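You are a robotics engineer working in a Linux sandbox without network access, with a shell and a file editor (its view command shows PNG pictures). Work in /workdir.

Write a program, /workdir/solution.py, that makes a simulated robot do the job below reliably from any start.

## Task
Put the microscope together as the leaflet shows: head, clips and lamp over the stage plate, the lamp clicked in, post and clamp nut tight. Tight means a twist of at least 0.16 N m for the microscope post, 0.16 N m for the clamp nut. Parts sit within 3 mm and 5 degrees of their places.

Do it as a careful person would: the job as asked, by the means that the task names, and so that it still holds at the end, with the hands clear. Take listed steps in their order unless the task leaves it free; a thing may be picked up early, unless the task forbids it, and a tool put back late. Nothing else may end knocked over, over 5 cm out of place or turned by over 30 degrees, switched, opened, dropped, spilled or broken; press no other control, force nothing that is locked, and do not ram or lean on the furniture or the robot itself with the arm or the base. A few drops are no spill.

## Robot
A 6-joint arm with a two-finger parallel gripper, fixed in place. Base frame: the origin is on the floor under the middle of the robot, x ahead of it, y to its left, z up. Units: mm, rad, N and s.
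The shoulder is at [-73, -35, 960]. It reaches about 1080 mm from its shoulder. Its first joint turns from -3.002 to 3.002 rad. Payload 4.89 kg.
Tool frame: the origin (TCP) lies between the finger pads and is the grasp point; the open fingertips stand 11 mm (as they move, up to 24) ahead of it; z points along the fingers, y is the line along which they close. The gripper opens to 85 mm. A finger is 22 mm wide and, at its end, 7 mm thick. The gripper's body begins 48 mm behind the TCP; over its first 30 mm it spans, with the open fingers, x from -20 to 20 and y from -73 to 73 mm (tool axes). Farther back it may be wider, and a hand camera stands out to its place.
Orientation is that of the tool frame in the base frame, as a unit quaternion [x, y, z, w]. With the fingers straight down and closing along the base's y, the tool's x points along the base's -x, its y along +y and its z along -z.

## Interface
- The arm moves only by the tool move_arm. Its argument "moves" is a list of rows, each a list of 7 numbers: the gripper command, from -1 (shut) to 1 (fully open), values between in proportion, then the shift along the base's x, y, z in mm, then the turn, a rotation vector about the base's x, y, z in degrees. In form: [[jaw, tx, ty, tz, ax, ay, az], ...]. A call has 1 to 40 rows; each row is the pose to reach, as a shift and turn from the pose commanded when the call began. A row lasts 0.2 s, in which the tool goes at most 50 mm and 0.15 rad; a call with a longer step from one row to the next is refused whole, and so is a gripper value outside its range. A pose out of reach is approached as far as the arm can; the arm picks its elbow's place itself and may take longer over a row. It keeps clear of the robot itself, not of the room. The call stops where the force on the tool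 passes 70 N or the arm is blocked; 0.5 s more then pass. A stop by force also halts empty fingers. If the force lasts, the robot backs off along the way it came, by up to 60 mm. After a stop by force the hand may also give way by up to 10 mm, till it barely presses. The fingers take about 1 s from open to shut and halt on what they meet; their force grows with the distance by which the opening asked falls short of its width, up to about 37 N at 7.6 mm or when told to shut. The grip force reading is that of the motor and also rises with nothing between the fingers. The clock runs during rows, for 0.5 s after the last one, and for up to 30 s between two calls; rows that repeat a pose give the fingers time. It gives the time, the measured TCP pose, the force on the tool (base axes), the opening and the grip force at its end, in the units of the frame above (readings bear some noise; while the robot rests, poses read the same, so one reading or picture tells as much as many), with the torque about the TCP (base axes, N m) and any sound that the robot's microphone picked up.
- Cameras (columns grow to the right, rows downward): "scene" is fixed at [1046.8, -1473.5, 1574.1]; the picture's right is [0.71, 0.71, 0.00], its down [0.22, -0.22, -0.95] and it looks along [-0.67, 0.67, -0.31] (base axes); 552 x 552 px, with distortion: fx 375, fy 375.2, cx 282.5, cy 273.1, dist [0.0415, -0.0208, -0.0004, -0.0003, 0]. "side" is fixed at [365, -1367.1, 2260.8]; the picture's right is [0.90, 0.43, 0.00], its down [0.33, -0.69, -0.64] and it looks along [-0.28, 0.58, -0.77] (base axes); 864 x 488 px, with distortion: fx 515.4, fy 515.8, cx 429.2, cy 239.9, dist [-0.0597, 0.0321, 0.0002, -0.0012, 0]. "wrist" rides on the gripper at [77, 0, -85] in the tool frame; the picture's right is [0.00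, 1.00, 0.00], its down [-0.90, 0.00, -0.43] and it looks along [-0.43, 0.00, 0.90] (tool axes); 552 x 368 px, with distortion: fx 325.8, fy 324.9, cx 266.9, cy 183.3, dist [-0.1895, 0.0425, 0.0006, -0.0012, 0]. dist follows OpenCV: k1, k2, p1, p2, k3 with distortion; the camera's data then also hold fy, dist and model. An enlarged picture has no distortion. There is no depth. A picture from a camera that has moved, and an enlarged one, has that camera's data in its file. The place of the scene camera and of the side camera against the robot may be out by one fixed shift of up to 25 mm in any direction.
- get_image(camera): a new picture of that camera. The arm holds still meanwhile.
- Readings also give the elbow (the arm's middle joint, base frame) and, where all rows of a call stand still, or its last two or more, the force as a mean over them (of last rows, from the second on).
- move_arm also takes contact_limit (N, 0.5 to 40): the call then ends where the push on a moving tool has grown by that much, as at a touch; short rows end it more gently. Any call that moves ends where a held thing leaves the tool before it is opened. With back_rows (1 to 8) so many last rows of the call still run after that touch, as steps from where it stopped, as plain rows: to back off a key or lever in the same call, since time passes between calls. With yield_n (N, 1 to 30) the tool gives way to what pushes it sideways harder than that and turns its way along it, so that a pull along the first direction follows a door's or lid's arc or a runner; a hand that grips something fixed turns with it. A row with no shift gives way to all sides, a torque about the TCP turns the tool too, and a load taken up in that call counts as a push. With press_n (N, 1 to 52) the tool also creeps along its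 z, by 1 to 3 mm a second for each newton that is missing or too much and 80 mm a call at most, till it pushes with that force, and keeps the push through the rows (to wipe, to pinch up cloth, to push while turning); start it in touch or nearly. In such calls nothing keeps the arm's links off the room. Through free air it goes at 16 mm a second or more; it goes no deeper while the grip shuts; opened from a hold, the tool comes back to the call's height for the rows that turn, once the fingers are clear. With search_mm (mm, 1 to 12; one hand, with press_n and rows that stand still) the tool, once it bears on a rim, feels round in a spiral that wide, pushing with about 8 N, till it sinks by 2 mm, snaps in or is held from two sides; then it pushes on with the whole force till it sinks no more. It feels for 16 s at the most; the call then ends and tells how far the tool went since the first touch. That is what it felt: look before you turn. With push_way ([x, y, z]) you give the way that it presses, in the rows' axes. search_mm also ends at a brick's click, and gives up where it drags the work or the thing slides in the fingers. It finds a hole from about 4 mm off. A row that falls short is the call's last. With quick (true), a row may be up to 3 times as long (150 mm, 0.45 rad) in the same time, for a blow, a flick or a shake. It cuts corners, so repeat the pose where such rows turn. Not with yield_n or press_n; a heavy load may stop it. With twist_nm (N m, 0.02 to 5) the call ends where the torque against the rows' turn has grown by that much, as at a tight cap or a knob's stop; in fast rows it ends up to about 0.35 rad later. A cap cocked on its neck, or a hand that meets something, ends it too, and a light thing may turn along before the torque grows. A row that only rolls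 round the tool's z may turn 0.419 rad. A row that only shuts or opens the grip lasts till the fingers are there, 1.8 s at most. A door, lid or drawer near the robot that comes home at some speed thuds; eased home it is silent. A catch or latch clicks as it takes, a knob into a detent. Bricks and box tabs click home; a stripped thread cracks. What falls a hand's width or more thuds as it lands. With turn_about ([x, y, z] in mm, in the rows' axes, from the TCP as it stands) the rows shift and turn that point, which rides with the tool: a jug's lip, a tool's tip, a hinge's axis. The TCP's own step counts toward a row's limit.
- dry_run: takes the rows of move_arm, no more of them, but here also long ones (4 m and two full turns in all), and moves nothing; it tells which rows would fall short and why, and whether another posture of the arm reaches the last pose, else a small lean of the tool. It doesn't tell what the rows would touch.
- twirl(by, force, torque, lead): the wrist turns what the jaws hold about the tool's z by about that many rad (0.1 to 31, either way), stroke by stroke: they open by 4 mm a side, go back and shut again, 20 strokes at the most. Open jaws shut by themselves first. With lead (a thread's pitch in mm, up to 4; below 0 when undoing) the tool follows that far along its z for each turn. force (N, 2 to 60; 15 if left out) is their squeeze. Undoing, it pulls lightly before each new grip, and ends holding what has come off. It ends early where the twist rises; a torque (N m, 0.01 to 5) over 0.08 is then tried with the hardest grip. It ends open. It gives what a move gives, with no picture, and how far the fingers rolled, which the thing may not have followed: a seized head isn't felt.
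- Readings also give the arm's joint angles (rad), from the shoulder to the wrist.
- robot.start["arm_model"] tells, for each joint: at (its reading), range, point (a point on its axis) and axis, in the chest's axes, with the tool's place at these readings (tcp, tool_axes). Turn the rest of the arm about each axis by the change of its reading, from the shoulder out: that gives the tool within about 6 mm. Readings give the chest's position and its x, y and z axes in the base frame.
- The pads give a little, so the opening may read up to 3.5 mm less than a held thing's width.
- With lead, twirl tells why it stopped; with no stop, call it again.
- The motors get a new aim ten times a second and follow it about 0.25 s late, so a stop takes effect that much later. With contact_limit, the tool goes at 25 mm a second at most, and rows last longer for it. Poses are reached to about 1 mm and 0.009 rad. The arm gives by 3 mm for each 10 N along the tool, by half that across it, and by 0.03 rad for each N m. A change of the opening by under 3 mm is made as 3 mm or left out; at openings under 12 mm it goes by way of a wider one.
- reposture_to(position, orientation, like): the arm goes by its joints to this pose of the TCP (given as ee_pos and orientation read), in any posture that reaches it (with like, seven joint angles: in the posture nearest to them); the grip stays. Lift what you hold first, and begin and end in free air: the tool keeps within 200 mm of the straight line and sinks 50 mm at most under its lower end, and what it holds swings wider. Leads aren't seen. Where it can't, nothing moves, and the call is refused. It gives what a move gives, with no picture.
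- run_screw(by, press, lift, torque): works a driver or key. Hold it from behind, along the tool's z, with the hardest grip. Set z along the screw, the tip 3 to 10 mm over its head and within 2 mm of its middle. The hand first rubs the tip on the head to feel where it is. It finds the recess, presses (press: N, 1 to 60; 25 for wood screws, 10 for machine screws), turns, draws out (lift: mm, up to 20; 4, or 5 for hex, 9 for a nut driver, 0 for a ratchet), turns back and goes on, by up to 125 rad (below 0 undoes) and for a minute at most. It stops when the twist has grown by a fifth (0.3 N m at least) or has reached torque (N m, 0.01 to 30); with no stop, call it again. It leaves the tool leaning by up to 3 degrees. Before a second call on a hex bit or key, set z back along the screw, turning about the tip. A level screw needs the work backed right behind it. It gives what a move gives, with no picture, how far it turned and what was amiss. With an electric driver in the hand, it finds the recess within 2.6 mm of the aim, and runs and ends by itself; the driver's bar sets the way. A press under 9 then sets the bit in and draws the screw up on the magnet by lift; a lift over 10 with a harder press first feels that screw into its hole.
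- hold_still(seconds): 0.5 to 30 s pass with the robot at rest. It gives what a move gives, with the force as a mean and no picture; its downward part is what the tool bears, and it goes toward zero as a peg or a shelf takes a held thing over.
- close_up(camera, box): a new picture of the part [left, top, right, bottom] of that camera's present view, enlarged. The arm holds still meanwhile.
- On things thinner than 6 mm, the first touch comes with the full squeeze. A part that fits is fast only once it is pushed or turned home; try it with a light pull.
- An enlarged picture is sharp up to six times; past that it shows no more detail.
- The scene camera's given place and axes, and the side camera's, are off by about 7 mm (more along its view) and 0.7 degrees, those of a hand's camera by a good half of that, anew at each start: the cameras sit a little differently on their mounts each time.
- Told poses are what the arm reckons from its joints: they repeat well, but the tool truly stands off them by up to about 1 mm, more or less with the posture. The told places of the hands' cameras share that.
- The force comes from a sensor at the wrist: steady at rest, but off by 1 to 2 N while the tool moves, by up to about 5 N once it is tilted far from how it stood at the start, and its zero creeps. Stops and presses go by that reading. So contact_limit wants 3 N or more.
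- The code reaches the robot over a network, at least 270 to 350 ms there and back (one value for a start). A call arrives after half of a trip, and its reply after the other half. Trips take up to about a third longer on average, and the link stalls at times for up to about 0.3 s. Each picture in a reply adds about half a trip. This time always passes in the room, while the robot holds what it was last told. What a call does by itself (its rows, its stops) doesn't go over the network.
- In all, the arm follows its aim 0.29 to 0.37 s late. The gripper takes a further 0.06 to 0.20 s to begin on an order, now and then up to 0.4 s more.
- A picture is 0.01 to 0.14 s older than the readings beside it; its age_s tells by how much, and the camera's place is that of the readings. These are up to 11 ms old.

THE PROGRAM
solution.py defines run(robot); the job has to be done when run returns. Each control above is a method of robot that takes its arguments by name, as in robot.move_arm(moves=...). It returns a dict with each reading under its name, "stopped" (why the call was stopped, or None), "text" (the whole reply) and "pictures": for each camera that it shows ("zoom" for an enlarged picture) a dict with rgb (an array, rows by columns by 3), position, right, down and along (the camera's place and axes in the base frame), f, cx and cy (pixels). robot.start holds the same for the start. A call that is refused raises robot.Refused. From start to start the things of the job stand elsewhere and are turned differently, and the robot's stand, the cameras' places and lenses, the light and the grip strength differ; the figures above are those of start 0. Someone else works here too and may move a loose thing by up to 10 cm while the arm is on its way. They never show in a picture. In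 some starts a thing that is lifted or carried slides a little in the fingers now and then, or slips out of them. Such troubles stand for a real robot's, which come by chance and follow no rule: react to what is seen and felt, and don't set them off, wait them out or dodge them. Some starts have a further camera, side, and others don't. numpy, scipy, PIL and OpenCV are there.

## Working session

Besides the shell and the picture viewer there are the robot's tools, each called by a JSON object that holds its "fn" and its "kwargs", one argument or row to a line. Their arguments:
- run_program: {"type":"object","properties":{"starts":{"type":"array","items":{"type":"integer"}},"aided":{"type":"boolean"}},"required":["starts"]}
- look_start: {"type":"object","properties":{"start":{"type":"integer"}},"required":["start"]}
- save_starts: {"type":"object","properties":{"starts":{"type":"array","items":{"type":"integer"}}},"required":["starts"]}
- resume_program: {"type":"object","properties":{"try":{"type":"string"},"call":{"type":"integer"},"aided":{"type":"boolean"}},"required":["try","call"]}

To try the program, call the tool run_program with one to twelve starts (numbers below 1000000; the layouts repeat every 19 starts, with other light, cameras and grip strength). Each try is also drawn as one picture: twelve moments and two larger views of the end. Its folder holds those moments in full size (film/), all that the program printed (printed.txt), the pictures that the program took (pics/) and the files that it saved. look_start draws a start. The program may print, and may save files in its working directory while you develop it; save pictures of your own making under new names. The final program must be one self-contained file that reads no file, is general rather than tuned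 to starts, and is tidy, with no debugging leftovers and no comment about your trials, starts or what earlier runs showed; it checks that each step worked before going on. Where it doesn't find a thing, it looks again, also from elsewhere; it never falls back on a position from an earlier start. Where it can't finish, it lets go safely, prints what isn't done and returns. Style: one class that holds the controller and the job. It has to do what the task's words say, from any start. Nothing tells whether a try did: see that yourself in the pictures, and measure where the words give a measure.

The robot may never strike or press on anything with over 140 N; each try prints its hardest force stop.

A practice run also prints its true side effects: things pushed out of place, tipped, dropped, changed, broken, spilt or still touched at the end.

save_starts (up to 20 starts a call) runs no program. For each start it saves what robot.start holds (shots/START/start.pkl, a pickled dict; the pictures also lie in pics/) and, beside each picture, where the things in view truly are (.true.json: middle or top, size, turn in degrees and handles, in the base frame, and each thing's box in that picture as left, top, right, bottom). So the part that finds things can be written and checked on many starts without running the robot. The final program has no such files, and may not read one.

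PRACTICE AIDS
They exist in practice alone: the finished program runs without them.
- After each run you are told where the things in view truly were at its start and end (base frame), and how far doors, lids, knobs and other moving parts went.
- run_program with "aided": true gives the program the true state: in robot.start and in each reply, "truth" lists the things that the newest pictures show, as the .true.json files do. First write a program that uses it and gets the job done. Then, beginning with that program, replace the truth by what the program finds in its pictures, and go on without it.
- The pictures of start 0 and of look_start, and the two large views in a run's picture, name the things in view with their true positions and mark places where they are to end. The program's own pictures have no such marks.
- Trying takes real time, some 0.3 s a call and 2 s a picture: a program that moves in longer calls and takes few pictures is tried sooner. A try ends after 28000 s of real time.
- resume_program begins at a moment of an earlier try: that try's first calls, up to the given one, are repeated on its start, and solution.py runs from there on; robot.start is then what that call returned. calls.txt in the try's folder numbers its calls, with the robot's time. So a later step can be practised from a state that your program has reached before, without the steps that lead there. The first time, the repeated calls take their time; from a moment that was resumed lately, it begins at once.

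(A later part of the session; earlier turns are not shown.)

```bash
cd /workdir/dev; ls; wc -l geo.py parts.py ctl_*.py; cat parts.py
```

```text
a1.py
a10.py
a11.py
a12.py
a13.py
a14.py
a15.py
a16.py
a17.py
a18.py
a19.py
a2.py
a20.py
a21.py
a22.py
a23.py
a24.py
a25.py
a26.py
a27.py
a28.py
a28b.py
a29.py
a3.py
a30.py
a31.py
a32.py
a33.py
a34.py
a35.py
a36.py
a37.py
a38.py
a39.py
a4.py
a40.py
a41.py
a42.py
a43.py
a44.py
a45.py
a46.py
a47.py
a5.py
a6.py
a7.py
a8.py
a9.py
bak
bak5
bak6
bak7
bak8
bak9
base.py
cal2.pkl
core.py
ctl_1.py
ctl_2.py
ctl_3.py
ctl_4.py
ctl_5.py
dbg.py
ds.sh
e1.py
e2.py
e3.py
ed.py
f1.py
f2.py
f3.py
f4.py
f5.py
fails.py
final.py
geo.py
lg.sh
mk.sh
mont.py
o1.txt
o2.txt
p1.py
parts.py
pr.sh
r0.py
r1.py
r10.py
r11.py
r12.py
r2.py
r3.py
r4.py
r5.py
r6.py
r7.py
r7a.py
r8.py
r8a.py
r9.py
sm.sh
t.py
things0.pkl
things1.pkl
things11.pkl
things15.pkl
things16.pkl
things3.pkl
things5.pkl
things6.pkl
things7.pkl
things9.pkl
tools.py
tw.sh
vw.py
  334 geo.py
  212 parts.py
  175 ctl_1.py
  101 ctl_2.py
  285 ctl_3.py
  308 ctl_4.py
  347 ctl_5.py
 1762 total


def along(a, b):
    """A frame at a whose z points to b."""
    return pose(a, swing(Z, np.subtract(b, a)))


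def rod(a, b, profile, colour, **marks):
    """A lathe shape along the line from a to b; profile is a function of the length."""
    return lathe(profile(np.linalg.norm(np.subtract(b, a))), colour, along(a, b), **marks)


def disc(x, y, radius, z=0.05):
    return lathe([(radius, z), (0, z)], OTHER, pose([x, y, 0]), rims=[0])


def cup(x, y, outer, inner, height):
    return lathe([(outer, 0), (outer, height), (inner, height), (inner, 0)], OTHER, pose([x, y, 0]),
                 rims=[1, 2], limbs=[0])


def rounded_box(low, high, r, colour):
    low, high = np.array(low, float), np.array(high, float)
    corners = [np.array(c) for c in itertools.product(*zip(low + r, high - r))]
    return [box(low + r * (1 - axis), high - r * (1 - axis), colour) for axis in (X, Y, Z)] + [
        rod(a, b, lambda n: [(r, 0), (r, n)], colour, limbs=[0])
        for a, b in itertools.combinations(corners, 2) if np.sum(a != b) == 1]


def tray(*holders):
    corners = [(137.3, 102.3, 5.5), (-137.3, 102.3, 5.5), (-137.3, -102.3, 5.5), (137.3, -102.3, 5.5)]
    rim = [rod(a, b, lambda n: [(2.5, 0), (2.5, n)], OTHER) for a, b in zip(corners, corners[1:] + corners)]
    return list(holders) + rim


def resting(kind, R, lift=0.0):
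    """The pose of a part that lies turned by R, centred over the origin, lift above the floor."""
    cloud = CLOUDS[kind] @ R.T
    low, high = cloud.min(axis=0), cloud.max(axis=0)
    return pose([*-(low + high)[:2] / 2, lift - low[2]], R)


LAMP_HOLDER = (-65, 60, 13)
FLIP_ANGLE = 84  # the tilt at which an overturned clip is brought down to be righted
SPREAD = 4
PITCH = 1.25
SNUG, ENOUGH = 0.075, 0.185  # twists in N m: where fast turning ends, and the least that counts as tight
NUT_RUN = 38.3  # rad that the nut is spun fast, which leaves it a little short of the arm
ARM_DRAG = 2.0  # degrees that the nut takes the loose arm along before it clamps it
TIGHT = {'post': 0.37, 'nut': 0.225}  # the aims; the post's is higher so that the nut does not turn it
TRAY_OUTLINE = [box([-141, -106, 2], [141, 106, 2], OTHER, edges='t')]
NUT_HOLE = [lathe([(4.2, 0.7), (0, 0.7)], DARK, rims=[0])]
TUBES = [pose([x, -13.6, 99.4], rot(X, 25)) for x in (-28, 28)]
NECK = [(0, 0, 27), (0, 0, 42.7), (0, -2.8, 52.9), (0, -9.8, 57.7), (0, -18.9, 53.1)]
BULB = [(0, -17.5, 53), (0, -25.5, 42.1)]
SHAPES = {
    'stand-tray': tray(cup(62, -30, 6.5, 2.1, 13), cup(109, -30, 6.5, 2.1, 13), cup(5, 54.5, 17.5, 13.6, 10),
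                       box([65, 27, 0], [105, 67, 7], OTHER)),
    'optics-tray': tray(cup(-65, 60, 10.4, 3.1, 13), cup(55, 35, 27.6, 23.6, 12)),
    'foot': [box([-60, -85, -22], [60, 85, 0], LIGHT, edges='t'),
             disc(0, -25, 29.4), disc(21, 14, 2.1), disc(-21, 14, 2.1), disc(44, 22, 5.4, 0.2),
             lathe([(16, 0), (16, 4), (3.9, 4)], LIGHT, pose([0, 58, 0]), rims=[1]),
             lathe([(3.9, 4), (3.9, 15.5), (0, 15.5)], CHROME, pose([0, 58, 0]), limbs=[0])],
    'plate': [lathe([(0, 0), (28.3, 0), (29, 0.7), (29, 7), (28.7, 7.3), (0, 7.3)], DARK, rims=[2, 4])],
    'clip': [lathe([(0, -10), (1.9, -10), (1.9, 0), (6, 0), (6, 11.5), (5, 12.6)], CHROME, rims=[3, 5], limbs=[1, 3]),
             lathe([(5, 12.6), (0, 12.6)], LIGHT),
             box([-4, -44, 2.8], [4, -5, 3.6], LIGHT, edges='t')],
    'lamp': [lathe([(0, 0), (9, 0), (9, 24.8), (5.1, 29.6), (0, 29.6)], DARK, rims=[1, 2], limbs=[1, 2]),
             lathe([(0, -10), (2.9, -10), (2.9, 0)], CHROME, limbs=[1]),
             rod(*BULB, lambda n: [(0, 0), (4, 0), (6.4, 3.7), (6.4, n), (0, n)], DARK, rims=[3], limbs=[1, 2])]
    + [rod(a, b, lambda n: [(0, 0), (2.7, 0), (2.7, n), (0, n)], CHROME, limbs=[1]) for a, b in zip(NECK, NECK[1:])],
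    'post': [lathe([(0, 0), (13, 0), (13, 70), (10, 70), (10, 118.5), (8, 120.7), (3.9, 120.7), (3.9, 133), (0, 133)],
                   CHROME, rims=[2, 3, 4, 5, 7], limbs=[1, 3, 6])],
    'ring': [lathe([(10.3, 0.8), (18, 0.8), (18, 11.3), (10.3, 11.3), (10.3, 0.8)], DARK,
                   rims=[0, 1, 2, 3], limbs=[1])],
    'arm': [lathe([(10.2, 0), (18, 0), (18, 40), (10.2, 40), (10.2, 0)], LIGHT, rims=[1, 2, 3], limbs=[1]),
            lathe([(23.3, 9), (29.5, 9), (29.5, 26), (24.5, 26), (23.3, 25), (23.3, 9)], LIGHT, pose([0, -83, 0]),
                  rims=[0, 1, 2, 3], limbs=[1]),
            box([-14, -48.8, 2], [14, -12, 39.7], LIGHT, edges='t'), box([-11, -57, 10], [11, -48.8, 25], LIGHT)]
    + [lathe([(0, 14.3), (12.5, 14.3), (12.5, 26.6), (7, 28.6), (0, 28.6)], DARK, pose([0, -34, 21.5], rot(Y, a)),
             rims=[1, 2, 3], limbs=[1]) for a in (-90, 90)],
    'nut': [lathe([(0, 12), (4.9, 12), (4.9, 0.7), (15.1, 0.7), (15.1, 12), (14.6, 12), (14.6, 15.8), (8, 17.5),
                   (0, 18)], DARK, rims=[2, 3, 6], limbs=[3])],
    'head': [lathe([(0, 0), (21.7, 0), (22.7, 1), (22.7, 38)], DARK, rims=[2], limbs=[2])]
    + rounded_box([-44, -25, 38], [44, 25, 72.3], 4, LIGHT)
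    + [lathe([(14.5, -38), (14.5, 0), (12, 0), (11.6, -0.5), (11.6, -22), (0, -22)], DARK, at, rims=[1, 2], limbs=[0])
       for at in TUBES],
    'eyepiece': [lathe([(0, 0.5), (11.2, 0.5), (11.2, 20)], CHROME, rims=[1], limbs=[1]),
                 lathe([(11.2, 20), (14.3, 20), (14.3, 25.6), (14.3, 27.8), (14.3, 41.5), (12.9, 44), (8.5, 44)], DARK,
                       rims=[1, 2, 3, 5, 6], limbs=[1, 3]),
                 lathe([(8.5, 44), (0, 44)], OTHER)],
}
CLOUDS = {kind: surface(shapes) for kind, shapes in SHAPES.items()}
MIDDLES = {kind: (cloud.min(axis=0) + cloud.max(axis=0)) / 2 for kind, cloud in CLOUDS.items()}
RADII = {kind: np.linalg.norm(cloud - MIDDLES[kind], axis=1).max() for kind, cloud in CLOUDS.items()}
UPRIGHT = np.eye(3)
# The ways in which a part lies at rest: how it is turned and, in a holder, how high it stands.
RESTS = {kind: [resting(kind, *way) for way in ways] for kind, ways in {
    'head': [(rot(X, tilt),) for tilt in (0, -90, 88, -123.5, 155)]
    + [(rot(Y, tilt),) for tilt in (90, -90, 62.5, -62.5)],
    'arm': [(UPRIGHT,), (rot(Y, 90),), (rot(Y, -90),), (rot(X, 180),)],
    'plate': [(UPRIGHT, 7), (UPRIGHT,)],
    'post': [(UPRIGHT,), (rot(X, 90),)],
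    'eyepiece': [(UPRIGHT,), (rot(X, 180),), (rot(X, 90),)],
    'ring': [(UPRIGHT,)],
    'nut': [(UPRIGHT,), (rot(X, 180),), (rot(X, 90),)],
    'lamp': [(UPRIGHT, 3), (rot(Y, 90) @ rot(Z, 6),), (rot(Y, -90) @ rot(Z, -6),)],
    'clip': [(UPRIGHT, 3), (rot(X, 16),), (rot(X, 168),), (rot(Y, 90),), (rot(Y, -90),)],
}.items()}
# A part tilted by more than this many degrees is set down in one of these poses, to tip into a better rest.
TOPPLES = {'clip': (60, [resting('clip', rot(Y, tilt), 1) for tilt in (156, -156)]),
           'arm': (135, [resting('arm', rot(X, 65), 1)])}
# Where a part may be gripped: a frame on the part, from and to which height on that frame's z, how wide the part is
# there, and the directions of the closing line (degrees about z, from the frame's y; LEVEL for the level ones).
LEVEL = None
GRIPS = {
    'plate': [(pose(), 0.5, 7, 58, [0])],
    'clip': [(pose(), 0, 12, 12, [90, 270]), (pose(), 4, 12, 12, [0, 180])],
    'lamp': [(pose(), 0, 24.8, 18, [90, 270, 6, -6, 174, 186, LEVEL]),
             (pose(), 30.5, 43, 5.4, [6, -6, 174, 186, LEVEL])],
    'post': [(pose(), 85, 118, 20, [0]), (pose(), 35, 70, 26, [0])],
    'ring': [(pose(), 0.5, 11.5, 36, [0])],
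    'arm': [(pose(-15.4 * Y), 27, 40, 66.8, [0, 180])],
    'nut': [(pose(), 1, 15, 30, [0])],
    'head': [(pose(), 42, 69, 50, [0, 180]), (pose(), 4, 27, 45.4, [90, 270])],
    'eyepiece': [(pose(), 22, 42, 28.6, [0])],
}
# Further grips, good enough to move a part that lies badly or to turn one in its seat, but not to fit it.
MAKESHIFTS = {
    'plate': [(pose(3.6 * Z, rot(X, 90)), 14, 28, 7.3, [0, 180])],
    'clip': [(pose(), -7, -0.5, 12, [0, 90, 180, 270, LEVEL]), (pose(3.2 * Z, rot(X, 90)), 18, 44, 0.8, [0, 180])],
    'lamp': [(along(*BULB), 3.7, 13.5, 12.8, [LEVEL])]
    + [(along(a, b), 0, 9, 5.4, [LEVEL]) for a, b in zip(NECK[1:], NECK[2:])],
    'post': [(pose(), 3, 35, 26, [0]), (pose(), 122, 133, 7.8, [0])],
    'ring': [(pose(6 * Z, rot(X, 90)), 10.5, 18, 10.5, [0, 180])],
    'arm': [(pose(), 1, 39, 36, [90, 270, LEVEL]), (pose(-83 * Y), 9, 26, 59, [90, 270, LEVEL])],
    'nut': [(pose(9.3 * Z, rot(X, 90)), -8, 8, 17.3, [0, 180])],
    'head': [(tube, -24, -1, 34, [90, 270, LEVEL]) for tube in TUBES],
    'eyepiece': [(pose(), 1, 19, 22.4, [0])],
}
# The leaflet's steps: the part, what it goes onto, its place there, and how far it goes in.
STEPS = {
    'plate': ('foot', pose([0, -25, -3.5]), 4),
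    'clip 1': ('foot', pose([-21, 14, 0]), 10),
    'clip 2': ('foot', pose([21, 14, 0]), 10),
    'lamp': ('foot', pose([44, 22, 0], rot(Z, -43.1)), 10),
    'post': ('foot', pose([0, 58, 4]), 12),
    'ring': ('foot', pose([0, 58, 74]), 64),
    'arm': ('foot', pose([0, 58, 86]), 52),
    'nut': ('foot', pose([0, 58, 126.5]), 12),
    'head': ('arm', pose([0, -83, -12]), 38),
    'eyepiece 1': ('head', TUBES[0] @ pose([0, 0, -19]), 20),
    'eyepiece 2': ('head', TUBES[1] @ pose([0, 0, -19]), 20),
}
ROUND = ('plate', 'post', 'ring', 'nut', 'eyepiece')
TRAYS = ('stand-tray', 'optics-tray')
SCREWED = ('post', 'nut')
FASTENED = ('lamp', 'post', 'nut')
BORNE = {'post': ('ring',), 'ring': ('arm',), 'arm': ('nut', 'head'), 'head': ('eyepiece 1', 'eyepiece 2')}
SHORT = {'plate': 0.8, 'lamp': 1.0, 'post': 5.4, 'nut': 7.4}  # how far above its place a part is first borne
PLAYS = ((6, 0), (3.5, 1), (2, 3))  # the gap between each open finger and the part, and what it costs
EASY, HARD = 7.5, 15  # the most that a move may cost: as a rule, and as a last resort
HEAD_PLAY = 0.6  # degrees about the post that the head goes before the arm follows
TUBE_PLAY = 2.5  # the same where the head is held by one of its tubes
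PLATE_DROP = 3.0  # the plate's recess leaves too little to grip, so it is let go above its place
PARTS = ('head', 'arm', 'plate', 'post', 'eyepiece 1', 'eyepiece 2', 'ring', 'nut', 'lamp', 'clip 1', 'clip 2')


def kind_of(name):
    return name.split()[0]


def floor_rests(kind):
    """The rests of a part that need no holder."""
    return [rest for rest in RESTS[kind] if apply(rest, CLOUDS[kind])[:, 2].min() < 1]


def any_rests(kind):
    """Poses of a part with any side up, as when it leans on something."""
    if kind in ROUND:
        return [resting(kind, rot(X, tilt)) for tilt in range(0, 91 if kind in ('plate', 'ring') else 181, 10)]
    return [resting(kind, rot(X, tilt) @ rot(Z, way)) for tilt in range(0, 181, 18)
            for way in np.linspace(0, 360, 1 + int(19 * np.sin(np.radians(tilt))), endpoint=False)]


def apart(kind, a, b):
    """How far two poses of a part differ, in mm and in degrees; a round part may be turned about its axis."""
    middle = MIDDLES[kind]
    cosine = a[:3, 2] @ b[:3, 2] if kind in ROUND else (np.trace(a[:3, :3].T @ b[:3, :3]) - 1) / 2
    return np.linalg.norm(apply(a, middle) - apply(b, middle)), np.degrees(np.arccos(np.clip(cosine, -1, 1)))


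def spins(kind, T):
    """The poses that a part at T can't be told from; for a round part, the first has its y level."""
    if kind not in ROUND:
        return [T]
    start = np.degrees(np.arctan2(T[2, 1], T[2, 0]))
    return [T @ pose(R=rot(Z, start + turn)) for turn in range(0, 360, 20)]


def grip_cost(grip, depth):
    """How poor a grip is when the fingertips go this far past the part's axis: by the length that the pads hold."""
    held = 0.5 * np.count_nonzero(grip['strip'] < depth - 0.7)
    return 14 / held + 6 / max(grip['width'], 2) if held >= 2 else np.inf


class Trouble(Exception):
    """A step that did not go as it should; the greater its weight, the less often it is tried again."""

    def __init__(self, what, weight=1):
        super().__init__(what)
        self.weight = weight
```

```bash
cd /workdir/dev; cat ctl_3.py
```

```text
    def cloud(self, name):
        return apply(self.things[name], CLOUDS[kind_of(name)])

    def middle(self, name):
        return apply(self.things[name], MIDDLES[kind_of(name)])

    def shapes_near(self, centre, radius, without=()):
        return [s for name, T in self.things.items() if name not in without and name not in TRAYS
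                and np.linalg.norm(self.cloud(name) - centre, axis=1).min() < radius
                for s in placed(SHAPES[kind_of(name)], T)]

    def covered(self, view, names):
        """The pixels of a view that these things take up."""
        height, width = view['image'].shape[:2]
        mask = np.zeros((height, width), bool)
        for name in names:
            u, v = np.round(project(view, self.cloud(name))).astype(int).T
            inside = (u >= 0) & (u < width) & (v >= 0) & (v < height)
            mask[v[inside], u[inside]] = True
        return ndimage.binary_dilation(mask, iterations=int(2 * view['f'] / (view['T'][2, 3] - self.floor)) + 1)

    def classify(self, view, name, spread):
        """Marks how dark, light or colourless the picture is within spread mm of each pixel; known parts stay open."""
        image = view['image'] / self.white
        grey = image.mean(axis=2)
        stage = ['plate'] if 'plate' in self.fitted and name != 'plate' else []
        bare_foot = self.covered(view, ['foot']) & (grey > 0.55) & (image[..., 2] < 0.95 * image[..., 0])
        bare_stage = self.covered(view, stage) & (grey < 0.5)
        tint = (image[..., 1] - image[..., 0]) / (grey + 0.05)
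        plain = np.clip((0.125 - tint) / 0.06, 0, 1) * ~(bare_foot | bare_stage)
        dark = plain * np.clip((0.66 - grey) / 0.15, 0, 1)
        alike = 0.65 * (bare_foot if name in ('arm', 'head') else bare_stage * (kind_of(name) not in ('clip', 'post')))
        px = view['f'] / (view['T'][2, 3] - self.floor)
        maps = {OTHER: np.maximum(alike, ndimage.grey_closing(plain, int(20 * px))), CHROME: plain, STRAY_DARK: dark,
                DARK: dark + alike * bare_stage, LIGHT: alike * bare_foot + plain * np.clip((grey - 0.32) / 0.12, 0, 1)}
        known = self.covered(view, [other for other in self.things if other in STEPS and other not in [name] + stage])
        known[[0, -1]] = known[:, [0, -1]] = True
        spread = max(3, int(spread * px) | 1)
        view['classes'] = {colour: np.where(known, np.nan, ndimage.maximum_filter(value, spread)).astype(np.float32)
                           for colour, value in maps.items()}

    def refine(self, name, T, views, reaches=(3, 2, 1.2, 0.7, 0.4, 0.3)):
        """Fits a part's pose to the views; returns it and the share of its outline seen (0 if it can't lie there)."""
        kind = kind_of(name)
        others = self.shapes_near(apply(T, MIDDLES[kind]), 110, [name])
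        on_floor = abs(T[2, 2]) > 0.9998 and T[2, 3] < self.floor + 14
        tilt = 10 if kind in ('clip', 'lamp') else 0.2 if on_floor else 5
        slack, axes = (5, 5, 4, tilt, tilt, 10), np.eye(3)
        if kind == 'clip' and abs(T[2, 2]) < 0.02:
            slack, axes = (5, 5, 5, 10, 0.2, 10), T[:3, :3]
        T, support = fit(SHAPES[kind], T, views, others, reaches, slack, axes, pivot=MIDDLES[kind])[:2]
        x, y, z = apply(inv(self.things['foot']) @ T, CLOUDS[kind]).T
        sunk = np.mean((z < -27) | (z < -7) & (np.abs(x) < 57) & (np.abs(y) < 82))
        return T, support * (sunk < 0.1)

    def areas_at(self, views, centre, size):
        """The levels on which a part near centre may lie: the bench or a tray, and the foot."""
        foot = self.things['foot']
        levels = [self.floor + 3]
        if np.all(np.abs(apply(inv(foot), centre)[:2]) < np.array([60, 85]) + size / 2):
            levels.append(self.floor + 22)
        return [(views, pose([*centre[:2], z], foot[:3, :3]), (size, size)) for z in levels]

    def recognise(self, name, areas, rests):
        """Searches areas (views, pose, size) for a part in these rests; returns its likeliest pose and a score."""
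        kind, rough = kind_of(name), rests is not RESTS[kind_of(name)]
        guesses = []
        for views, area, size in areas:
            for view in views:
                self.classify(view, name, SPREAD * rough)
            guesses += [(*guess, views) for guess in sweep(views, SHAPES[kind], rests, area, size)
                        if apply(inv(self.things['foot']), guess[1][:3, 3])[1] < LEAFLET_DISTANCE - 10]
        best, tried = (None, 0.0), []
        for colours, T, views in sorted(guesses, key=lambda guess: -guess[0]):
            if len(tried) == (40 if rough else 12) or colours < best[1]:
                break
            if not any(np.all(np.less(apart(kind, T, U), (6, 12 if rough else 25))) for U in tried):
                tried.append(T)
                if rough:
                    T = self.refine(name, T, views, (7, 5, 4))[0]
                T, edges = self.refine(name, T, views)
                if colours * edges > best[1]:
                    best = (T, colours * edges)
        return best

    def strays(self, name, views, area, size):
        """The likeliest places on the area where the classified views agree on something that is no known part."""
        x, y = np.meshgrid(*[np.arange(-size / 2, size / 2, 2.0)] * 2)
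        layers = []
        for height in (8, 14, 22):
            points = apply(area, np.dstack([x, y, np.full(x.shape, height)]))
            seen = np.array([sample(view['classes'][CHROME], project(view, points)) for view in views])
            layers.append(np.where(np.isfinite(seen).sum(axis=0) > 1, np.fmin.reduce(seen), 0))
        radius = RADII[kind_of(name)]
        solid = ndimage.uniform_filter(layers, (1, 5, 5)).max(axis=0)
        bulk = ndimage.gaussian_filter(solid, radius / 6)
        u, v, _ = np.moveaxis(apply(inv(self.things['foot']), points), 2, 0)
        possible = (v < LEAFLET_DISTANCE - 10) & ((np.abs(u) > 72) | (np.abs(v) > 97))
        alone = ndimage.uniform_filter(solid, int(radius) + 25) < 0.25
        peaks = (bulk == ndimage.maximum_filter(bulk, int(radius))) & (ndimage.maximum_filter(solid, 9) > 0.6)
        return points[peaks & possible & alone][np.argsort(-bulk[peaks & possible & alone])[:2]]

    # ---------------------------------------------------------------- keeping track of the parts

    def goal(self, name):
        base, place, _ = STEPS[name]
        allowance = ARM_DRAG * (name == 'arm' and 'nut' not in self.fastened)
        return self.things[base] @ place @ pose(R=rot(Z, allowance))

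    def engaged(self, name):
        """Whether a part is on or in its seat, though perhaps not yet home."""
        base, _, depth = STEPS[name]
        if base not in self.things:
            return False
        T = inv(self.goal(name)) @ self.things[name]
        return np.hypot(*T[:2, 3]) < 5 and -4 < T[2, 3] < depth + 4 and T[2, 2] > 0.96

    def bears(self, name):
        """Whether a later part has been fitted onto this one."""
        return not self.fitted.isdisjoint(BORNE.get(name, ()))

    def locked(self, name):
        """Whether a part must no longer be lifted, as the whole stand would come with it."""
        return name in self.fastened or self.bears(name)

    def loose(self):
        return [name for name in self.things if name in STEPS and name not in self.fitted and not self.engaged(name)]

    def seated(self, name):
        """Whether a part is down in its seat, whichever way it points."""
        T = inv(self.goal(name)) @ self.things[name]
        leeway = 1 + 0.2 * self.corrections[name]
        aside, slope = (1.8, 2.8) if name == 'plate' and 'clip 1' not in self.fitted else (5, 9)
        errors = np.hypot(*T[:2, 3]) / aside, abs(T[2, 3]) / 2.3, tilt_of(T) / slope
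        return self.engaged(name) and max(errors) < leeway

    def askew(self, name):
        """The turn in degrees about the upright that would make a part point the right way."""
        return np.degrees(turn_between(self.things[name], self.goal(name))[2])

    def sits(self, name):
        """Whether a part is seated, fastened if it has to be, and points the right way."""
        if not self.seated(name) or name in FASTENED and name not in self.fastened:
            return False
        limit = {'arm': 0.9 + 0.5 * ('head' in self.fitted) + 0.5 * self.bears('head'),
                 'head': 2 + self.bears('head'), 'lamp': 2 + 1.5 * ('post' in self.fitted)}.get(name, 2)
        return kind_of(name) in ROUND or abs(self.askew(name)) < limit * (1 + 0.3 * self.corrections[name])

    def measure(self, name):
        """Fits a part's pose to new pictures from close by; False if it is not where it was taken to be."""
        kind, start, engaged = kind_of(name), self.things[name], name in self.fitted or self.engaged(name)
        views = self.views[name] = self.look(self.cloud(name), 2, 220, [name])
        best = self.refine(name, start, views)

        def consider(T, *reaches):
            nonlocal best
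            if T is not None:
                T, support = self.refine(name, T, views, *reaches)
                best = (T, support) if support > best[1] + 0.02 else best

        if engaged:
            goal = self.goal(name)
            consider(pose(goal[:3, 3], swing(start[:3, 2], goal[:3, 2]) @ start[:3, :3]), (1.2, 0.7, 0.4, 0.3))
            start = pose([*goal[:2, 3], start[2, 3]], start[:3, :3])
        for turn in sorted(range(-180, 180, 3), key=abs)[1:] if engaged and kind not in ROUND else ():
            if best[1] > (0.75 if abs(turn) < 10 else 0.6 if abs(turn) < 30 else 0.5):
                break
            consider(start @ pose(R=rot(Z, turn)))
        if best[1] < (0.5 if engaged else 0.8):
            consider(self.recognise(name, self.areas_at(views, self.middle(name), 48), RESTS[kind])[0])
        if best[1] < (0.7 if self.failed_grips and not engaged else 0.52):
            views += self.look(apply(pose(self.middle(name)), [[-50, -50, -10], [50, 50, 20]]), 3, 260, [name])
            best = self.refine(name, best[0], views)
            for rests in (RESTS[kind], any_rests(kind)):
                consider(self.recognise(name, self.areas_at(views[2:], self.middle(name), 64), rests)[0])
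        if kind == 'nut' and not engaged and tilt_of(best[0]) < 10:
            overturned = best[0] @ pose(16.5 * Z, rot(X, 180))
            if fit(NUT_HOLE, overturned, views, reaches=(1.2, 0.6), slack=(1, 1, 1, 0.1, 0.1, 0.1))[1] > 0.25:
                best = (self.refine(name, overturned, views)[0], best[1])
        self.note('measure', name, best[1], best[0])
        if best[1] > 0.48:
            if name == 'head':
                self.shift(name, best[0])
            self.things[name] = best[0]
        return best[1] > 0.48

    def lose(self, name, last_seen):
        self.last_seen[name] = last_seen
        self.fitted.discard(name)
        del self.things[name]

    def locate(self, name):
        """Finds a part's exact pose; if it is gone, searches from its last place outward."""
        if name in self.things:
            if self.measure(name):
                return
            if self.locked(name):
                raise Trouble('it cannot be made out', weight=4)
            self.lose(name, self.middle(name))
        foot = self.things['foot']
        near = self.last_seen.get(name, foot[:3, 3])
        base, _, depth = STEPS[name]
        if name != 'plate' and base in self.fitted | {'foot'} and (
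                np.linalg.norm(near - self.goal(name)[:3, 3]) < RADII[kind_of(name)] + depth + 30):
            self.things[name] = self.goal(name)
            if self.measure(name):
                return
            del self.things[name]
        tiles = apply(foot, list(itertools.product((0, -230, 230, -460, 460), (40, -110), [0])))
        for centre in [near] + sorted(tiles, key=lambda tile: np.linalg.norm(tile - near)):
            area = pose([*centre[:2], self.floor], foot[:3, :3])
            try:
                views = self.look(apply(area, [[-120, -110, 0], [120, 110, 40]]), 3, 420)
            except Trouble:
                continue
            T, score = self.recognise(name, self.areas_at(views, centre, 280), RESTS[kind_of(name)])
            self.note('search', name, score, T)
            if score > 0.13:
                self.things[name] = T
                if self.measure(name):
                    return
                del self.things[name]
        raise Trouble('it cannot be found', weight=3)

    def review(self, name):
        """Looks whether the loose parts round this one are still in their places, and finds those that aren't."""
        near = [other for other in self.loose()
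                if other != name and np.linalg.norm(self.middle(other) - self.middle(name)) < 200]
        if near:
            views = self.look(np.vstack([self.cloud(other) for other in near]), 1, 380, near)
            for other in near:
                T, support = self.refine(other, self.things[other], views, (2, 1.2, 0.7))
                if support < 0.4 or apart(kind_of(other), T, self.things[other])[0] > 6:
                    self.note('review', other, support, T)
                    self.locate(other)

    def inspect(self):
        """Looks over the assembly from several sides; a part that seems out of place counts as not done."""
        assembly = self.done + ['foot']
        views = self.look(np.vstack([self.cloud(name) for name in assembly]), 4, 280, assembly)
        self.check_foot(views)
        for name in [name for name in self.done if name not in self.doubtful]:
            T, support = self.refine(name, self.things[name], views)
            self.note('inspect', name, support, T)
            before, self.things[name] = self.things[name], T
            if support < 0.5 or not self.sits(name):
                self.done.remove(name)
            self.things[name] = before

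    def shift(self, base, T):
        """Takes T as the pose of base, and lets the parts fitted to it go along."""
        change = T @ inv(self.things[base])
        self.things[base] = T
        for name in self.fitted:
            if STEPS[name][0] == base:
                self.shift(name, change @ self.things[name])

    def base_stands(self, base):
        """Looks past the held part whether what it goes onto is still in its place."""
        view = self.picture(self.middle(base), RADII[base] + 10)
        view['hand'] += placed(SHAPES[kind_of(self.held)], self.tool @ self.grasp)
        others = self.shapes_near(self.things[base][:3, 3], 150, [base, self.held])
        T, support = max((fit(SHAPES[base], self.things[base], [view], others, (*wide, 2.5, 1.6, 1, 0.6, 0.4, 0.3),
                              (3, 3, 0.05, 0.02, 0.02, 2))[:2] for wide in ((), (7, 5, 4))), key=lambda found: found[1])
        self.note('base', base, support, T)
        if support > 0.6 and apart(base, T, self.things[base])[0] > 2.5:
            self.shift(base, T)
        return support > 0.35

    def check_foot(self, views=None):
        """Looks whether the foot still stands in its place, and finds it again if it does not."""
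        others = self.shapes_near(self.middle('foot'), 150, ['foot'])
        views = views or self.look(self.cloud('foot'), 2, 380, self.done + ['foot'])
        self.jolted = False
        guesses = [self.things['foot']] + [T for T in map(self.foot_in, views) if T is not None]
        for guess in guesses:
            guess = pose([*guess[:2, 3], self.floor + 22], guess[:3, :3])
            T, support = fit(SHAPES['foot'], guess, views, others, reaches=(8, 5, 3, 2, 1, 0.5),
                             slack=(9, 9, 0.05, 0.01, 0.01, 5))[:2]
            self.note('foot', 'foot', support, T)
            if support > 0.6:
                if np.any(np.greater(apart('foot', T, self.things['foot']), (1.0, 0.6))):
                    self.shift('foot', T)
                return
```

```bash
cd /workdir/dev; cat ctl_4.py
```

```text
    # ---------------------------------------------------------------- keeping clear

    def obstacles(self, *without):
        return np.vstack([self.cloud(name) for name in self.things if name not in without and name != self.held])

    def ground(self, T):
        """The height of what lies under T: a tray's floor or the bench."""
        trays = [self.things[name] for name in TRAYS if name in self.things]
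        return self.floor + 4 * any(np.all(np.abs((inv(P) @ T)[:2, 3]) < [155, 120]) for P in trays)

    def elbow_room(self, T, boxes):
        """The least of the reach to spare, the wrist's gap to bench and parts, and the gap to the leaflet."""
        _, joints, spare = self.posture(T)
        corners = apply(T, corners_of(boxes))
        x, y, z = apply(inv(self.things['foot']), np.vstack([corners, joints])).T
        radius = np.r_[np.zeros(len(corners)), [WRIST_RADIUS] * len(joints)]
        leaflet = np.max([0.9 * (LEAFLET_DISTANCE + 0.5 * z - y), z - 270, np.abs(x) - 330], axis=0) - radius
        gaps = [joints[:, 2].min() - self.floor - 25]
        if gaps[0] < 320:
            gaps += [np.linalg.norm(joints - apply(P, MIDDLES[kind_of(name)]), axis=1).min() - RADII[kind_of(name)]
                     for name, P in self.things.items() if name in STEPS and name != self.held]
        return min(spare + 10, leaflet.min(), min(gaps) - WRIST_RADIUS)

    def clearance(self, T, cloud):
        """The gap in mm between the hand at T, with what it holds, and everything else."""
        bodies = [(T, hand_boxes(self.width))]
        if self.held:
            load = CLOUDS[kind_of(self.held)]
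            bodies.append((T @ self.grasp, np.array([[load.min(axis=0), load.max(axis=0)]])))
        least = min(30, self.elbow_room(*bodies[0]))
        for P, boxes in bodies:
            p = apply(inv(P), cloud)
            p = p[p[:, 2] < boxes[:, 1, 2].max() + 30]
            p = p[np.all((p > boxes[:, 0].min(axis=0) - 30) & (p < boxes[:, 1].max(axis=0) + 30), axis=1)]
            gaps = np.linalg.norm(np.clip(p, boxes[:, :1], boxes[:, 1:]) - p, axis=2)
            least = min(gaps.min(initial=least), apply(P, corners_of(boxes))[:, 2].min() - self.floor - 4)
        return least

    def backed(self, T):
        """T drawn back along the fingers till the hand is in the clear."""
        cloud = self.obstacles()[::2]
        ways = [T @ pose(-back * Z) for back in range(30, 111, 10)]
        return max(ways, key=lambda U: min(12, self.clearance(U, cloud)))

    def raised(self, T, height):
        """T brought up to this height, and in toward the shoulder as far as the reach asks."""
        T = pose([*T[:2, 3], max(height, T[2, 3])], T[:3, :3])
        inward = unit((self.shoulder - T[:3, 3]) * [1, 1, 0])
        for _ in range(30):
            if self.posture(T)[2] > 3:
                break
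            T = pose(5 * inward) @ T
        return T

    def travel(self, goal):
        """Goes to goal, up and over whatever stands in the way."""
        cloud = self.obstacles()[::3]
        best = (-np.inf, None)
        for rise in (None, 0, 25, 50, 80, 110, 150, 200, 260, 330):
            stops = [self.tool, goal]
            if rise is not None:
                stops[1:1] = [self.raised(T, max(self.tool[2, 3], goal[2, 3]) + rise) for T in stops]
            middle = stops[len(stops) // 2 - 1:][:2]
            gap = min(self.clearance(T, cloud) for T in middle[:1] + self.between(*middle, 20))
            if gap > best[0]:
                best = (gap, stops)
            if gap >= 12:
                break
        gap, stops = best
        if gap < 3:
            raise Trouble('there is no free way for the hand')
        step = 30 if self.held else 45
        if not self.follow([T for a, b in zip(stops, stops[1:]) for T in self.between(a, b, step) + [b]], settle=1):
            raise Trouble('the arm was stopped on its way')

    def look(self, points, count=2, distance=230, without=()):
        """Views of these points from count well spread places that the hand can take."""
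        centre = (points.min(axis=0) + points.max(axis=0)) / 2
        radius = np.linalg.norm(points - centre, axis=1).max() + 8
        bearing = np.degrees(np.arctan2(*(centre - self.shoulder)[1::-1]))
        cloud, blockers = self.obstacles()[::3], self.shapes_near(centre, 160, without)
        points = points[::1 + len(points) // 150]
        places = []
        for turn, slant, farther in itertools.product(range(-120, 121, 30), (8, 24, 38, 52), (0, 70)):
            T = self.viewpoint(centre, distance + farther, bearing + turn, slant)
            if self.clearance(T, cloud) > 14:
                eye = apply(T, CAMERA_MOUNT[:3, 3])
                seen = np.mean(cast(blockers, eye, points)[0] > 0.99)
                places.append((T, unit(eye - centre), seen - abs(slant - 24) / 150 - abs(turn) / 900 - farther / 300))
        if not places:
            raise Trouble('there is no place to look from')
        chosen = []
        for _ in range(count):
            chosen.append(max(places, key=lambda place: place[2] + min(
                [0.8] + [np.arccos(min(1, place[1] @ other[1])) + 0.1 * np.linalg.norm(turn_between(place[0], other[0]))
                         for other in chosen])))
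        way = sorted((place[0] for place in chosen), key=lambda T: self.posture(T)[0][3])
        roll = self.posture(self.tool)[0][3]
        if abs(self.posture(way[-1])[0][3] - roll) < abs(self.posture(way[0])[0][3] - roll):
            way.reverse()
        views = []
        for T in way:
            self.travel(T)
            views.append(self.picture(centre, radius))
        return views

    # ---------------------------------------------------------------- choosing a grip

    @staticmethod
    def grips(kind, T, makeshifts):
        """Ways to grip a part: the tool's pose in its frame with the fingertips on its axis, and the strip gripped."""
        found = []
        for i, (frame, low, high, width, turns) in enumerate(GRIPS[kind] + MAKESHIFTS[kind] * makeshifts):
            makeshift = i >= len(GRIPS[kind])
            up = (T @ frame)[2, :3]
            if LEVEL in turns:
                level_turn = np.degrees(np.arctan2(up[1], up[0]))
                turns = turns[:-1] + [level_turn, level_turn + 180] * bool(abs(up[2]) < 0.7)
            heights = np.linspace(low - 5, high + 5, 5) if makeshift else low + np.arange(0.15, 1.1, 0.3) * (high - low)
            for turn, lean, height in itertools.product(turns, np.arange(-180, 180, 7.5), heights):
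                G = frame @ pose(height * Z, rot(Z, turn) @ rot(Y, lean) @ DOWN) @ pose(-tip(width) * Z)
                strip = apply(inv(G) @ frame, np.outer(np.arange(low, high, 0.5), Z))
                strip = strip[np.abs(strip[:, 0]) < 10, 2] - tip(width)
                depth = min(strip.max() + 8 * abs(np.sin(np.radians(lean))), strip.min() + 32)
                if abs(lean) > 5 or height == heights[0]:
                    grip = dict(G=G, width=width, lean=lean, strip=strip, depth=depth, firm=width > 8 and not makeshift)
                    found.append(dict(grip, least=grip_cost(grip, depth)))
        return found

    def room(self, T, width, play, cloud):
        """How far the hand at T can go on along its z, opened by play a side and as far from all beside it."""
        boxes = hand_boxes(width)
        low, high = boxes[:, 0, :2] - play * 0.7, boxes[:, 1, :2] + play * 0.7
        low[:3, 1], high[4:7, 1] = width / 2 + 0.5, -width / 2 - 0.5
        high[:4, 1] += play
        low[4:8, 1] -= play
        low[8:], high[8:], boxes[8:, 1, 2] = boxes[8:, 0, :2] - 8, boxes[8:, 1, :2] + 8, boxes[8:, 1, 2] + 6
        x, y, z = apply(inv(T), cloud).T
        near = (np.abs(y) < high[:, 1].max()) & (z < np.where(np.abs(x) < 25, 65, -25))
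        x, y, z = x[near], y[near], z[near]
        inside = (x > low[:, :1]) & (x < high[:, :1]) & (y > low[:, 1:]) & (y < high[:, 1:])
        ahead = np.where(inside, z - boxes[:, 1, 2:], 40).min(initial=40)
        opened = apply(T, corners_of(hand_boxes(width + 2 * play)) + (tip(width) - tip(width + 2 * play)) * Z)
        return min(ahead, (opened[:, 2].min() - self.ground(T)) / -T[2, 2]) - 1.3 / -T[2, 2]

    def station(self, name, T, grips, aim='floor'):
        """A place where a part may be taken or put: its poses there, what is near, and how each grip would lean."""
        kind = kind_of(name)
        cloud = self.obstacles(name)
        away = np.linalg.norm(cloud[:, :2] - T[:2, 3], axis=1)
        cloud = cloud[(away < 160 + 2 * (cloud[:, 2] - self.floor)) & ((away < 65) | (np.arange(len(cloud)) % 3 == 0))]
        poses = np.array(spins(kind, T))
        tools = np.einsum('sij,gjk->gsik', poses[:, :3, :3], np.array([grip['G'][:3, :3] for grip in grips]))
        up = tools[..., 2, :]
        lean = (np.arccos(np.clip(-up[..., 2], -1, 1)) / 0.8) ** 2 + (up[..., 1] / 0.3) ** 2
        lean[(up[..., 2] > -0.4) | (np.abs(up[..., 1]) > 0.45)] = np.inf
        for tool in self.failed_grips:
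            if np.linalg.norm(tool[:3, 3] - T[:3, 3]) < 2 * RADII[kind] + 20:
                lean += 1.5 * (np.einsum('gsik,ik->gs', tools, tool[:3, :3]) > 2.8)
        if aim == 'goal':
            lean += np.array([[np.inf if not (grip['firm'] or self.bears(name)) or kind in SCREWED and grip['lean']
                               else (grip['lean'] / (40 if kind == 'lamp' else 20)) ** 2] for grip in grips])
        shifts = [0 * Z, 30 * Z] + [-36 * T[:3, 2] - 6 * Z] * (aim == 'flip')
        return dict(name=name, aim=aim, poses=poses, shifts=shifts, cloud=np.vstack([cloud, cloud[::3] - 15 * Z]),
                    lean=lean, known={}, reached=False)

    @staticmethod
    def blocks_sight(cloud, tool, target):
        """Whether a point of the cloud stands in the camera's line of sight to target."""
        way = unit(apply(tool, CAMERA_MOUNT[:3, 3]) - target)
        offsets = cloud[cloud[:, 2] > target[2] + 15] - target
        return np.any(np.sum(offsets ** 2, axis=1) - (offsets @ way) ** 2 < 50)

    def option(self, station, grips, i):
        """The best way to have the part in grip i at a station: cost, depth, play and the part's pose."""
        if i not in station['known']:
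            grip, kind, ways = grips[i], kind_of(station['name']), []
            for P, lean in zip(station['poses'], station['lean'][i]):
                if lean < np.inf:
                    tool = P @ grip['G']
                    spare = min(self.elbow_room(pose(shift) @ tool, hand_boxes(60)) for shift in station['shifts'])
                    if spare > 12:
                        blind = self.blocks_sight(station['cloud'], tool, apply(P, MIDDLES[kind]))
                        ways.append((lean + 6 / spare + 0.1 * self.posture(tool)[0][3] ** 2 + 1.5 * blind, P))
            best = (np.inf, (np.inf, 0, 0, None))
            for (cost, P), (play, risk) in itertools.product(sorted(ways, key=lambda way: way[0]), PLAYS):
                if cost + risk + grip['least'] < best[0] - 0.1:
                    near = np.vstack([station['cloud'], apply(P, CLOUDS[kind][::2])])
                    depth = min(self.room(P @ grip['G'], grip['width'], play, near), grip['depth'])
                    if cost + risk + grip_cost(grip, depth) < best[0]:
                        best = (cost + risk + grip_cost(grip, depth), (cost + risk, depth, play, P))
            station['known'][i] = best[1]
        return station['known'][i]

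    def link(self, a, b, grips, limit):
        """The best move of a part from station a to b in one grip, if there is one that costs less than limit."""
        bounds = a['lean'].min(axis=1) + b['lean'].min(axis=1) + [grip['least'] for grip in grips]
        best = None
        for i in np.argsort(bounds):
            if bounds[i] >= limit - 0.3:
                break
            take = self.option(a, grips, i)
            if take[0] + b['lean'][i].min() + grip_cost(grips[i], take[1]) < limit:
                put = self.option(b, grips, i)
                depth = min(take[1], put[1])
                cost = take[0] + put[0] + grip_cost(grips[i], depth)
                if cost < limit:
                    limit = cost
                    best = dict(grips[i], name=b['name'], aim=b['aim'], cost=cost, G=grips[i]['G'] @ pose(depth * Z),
                                depth=depth, take=take[3], take_play=take[2], put=put[3], put_play=put[2])
        return best

    def lay_bys(self, name, rests, shun=None):
        """Poses in which a part may be set down, in these rests, at the freest spot of each tray."""
        kind, cloud = kind_of(name), self.obstacles(name)[::2]
        poses = []
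        for tray_pose in (self.things[tray_name] for tray_name in TRAYS if tray_name in self.things):
            spots = apply(tray_pose, list(itertools.product(range(-100, 101, 10), range(-60, 61, 10), [0])))
            gaps = np.linalg.norm(spots[:, None, :2] - cloud[:, :2], axis=2)
            free = (gaps - 0.4 * (cloud[:, 2] - self.floor)).min(axis=1)
            far = np.maximum(0, np.linalg.norm((spots - self.shoulder)[:, :2], axis=1) - 720)
            if shun is not None:
                free[np.linalg.norm((spots - shun)[:, :2], axis=1) < 125] = -np.inf
            best = spots[np.argmax(free - far / 5)]
            for rest in rests if free.max() > -np.inf else ():
                alike = kind in ROUND and abs(rest[2, 2]) > 0.99
                poses += [pose(best, rot(Z, yaw)) @ rest for yaw in range(0, 360, 360 if alike else 30)]
        plan = KDTree(cloud[:, :2])
        return [P for P in poses if plan.query(apply(P, CLOUDS[kind][::3])[:, :2])[0].min() > 6]

    def ends(self, name, goal):
        """Where the way of a part ends for now: at goal or, for one that lies badly, where it is turned over."""
        kind, tilt = kind_of(name), tilt_of(self.things[name])
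        if kind == 'clip' and tilt > 125:
            return [(P, 'flip') for P in self.lay_bys(name, [pose(-28 * Y) @ resting(kind, rot(X, FLIP_ANGLE), 6)])]
        if kind in TOPPLES and tilt > TOPPLES[kind][0]:
            return [(P, 'floor') for P in self.lay_bys(name, TOPPLES[kind][1])]
        return [(goal, 'goal')]

    def stopovers(self, name):
        """Where a part may be set down on its way, no less upright than it is."""
        rests = [rest for rest in floor_rests(kind_of(name)) if rest[2, 2] > self.things[name][2, 2] - 0.2]
        places = [(P, 'floor') for P in self.lay_bys(name, rests)]
        if name == 'lamp' and 'optics-tray' in self.things:
            holder = self.things['optics-tray'] @ pose(LAMP_HOLDER)
            places += [(holder @ pose(R=rot(Z, yaw)), 'holder') for yaw in range(0, 360, 30)]
        return places

    def route(self, name, goal, limit):
        """The first move of the shortest way for a part toward goal, in moves that each cost less than limit."""
        grips = self.grips(kind_of(name), self.things[name], limit > EASY)
        ends = [self.station(name, P, grips, aim) for P, aim in self.ends(name, goal)]
        reached = [(0.0, self.station(name, self.things[name], grips), None)]
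        best, total = None, np.inf
        for count in range(1 if self.locked(name) else 4):
            if count == 1:
                unreached = [self.station(name, P, grips, aim) for P, aim in self.stopovers(name)]
            if count:
                before, reached = sorted(reached, key=lambda way: way[0]), []
                for (cost, a, first), b in itertools.product(before, unreached):
                    move = not b['reached'] and self.link(a, b, grips, min(limit, total - 2))
                    if move:
                        b['reached'] = True
                        reached.append((cost + move['cost'] + 2 * (b['aim'] == 'holder'), b, first or move))
            for (cost, a, first), end in itertools.product(reached, ends):
                move = self.link(a, end, grips, min(limit, total - cost - 0.2))
                if move:
                    best, total = first or move, cost + move['cost']
            if total < (np.inf if count else 7):
                break
        return best

    def aside(self, name, shun, limit):
        """A move that sets a part down, as it lies, well away from the point shun, if there is one."""
        kind, T = kind_of(name), self.things[name]
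        grips = self.grips(kind, T, limit > EASY)
        start, best = self.station(name, T, grips), None
        rests = [rest for rest in floor_rests(kind) if abs(rest[2, 2] - T[2, 2]) < 0.2]
        for P in self.lay_bys(name, rests + [resting(kind, T[:3, :3], 2)] * (limit > EASY), shun):
            bound = best['cost'] - 0.2 if best else limit + 1.5
            best = self.link(start, self.station(name, P, grips), grips, bound) or best
        return best

    def plan(self, name, goal):
        """The next move to make for a part; where it is hemmed in, that of a loose neighbour."""
        move = self.route(name, goal, EASY)
        if move:
            return move
        here = self.cloud(name)[::4]
        gaps = {other: np.linalg.norm(self.cloud(other)[::4, None] - here, axis=2).min()
                for other in self.loose() if other != name}
        neighbours = sorted((other for other in gaps if gaps[other] < 60), key=gaps.get)
        for others in [[other] for other in neighbours] + [neighbours] * (len(neighbours) > 1):
            hidden = {other: self.things.pop(other) for other in others}
            helps = self.route(name, goal, EASY)
            self.things.update(hidden)
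            for other in others if helps else ():
                self.locate(other)
                move = self.aside(other, here.mean(axis=0), EASY)
                if move:
                    return move
        move = self.route(name, goal, HARD)
        if not move and not self.locked(name):
            move = self.aside(name, here.mean(axis=0), HARD)
        if not move:
            raise Trouble('there is no way to grip it', weight=2)
        return move
```

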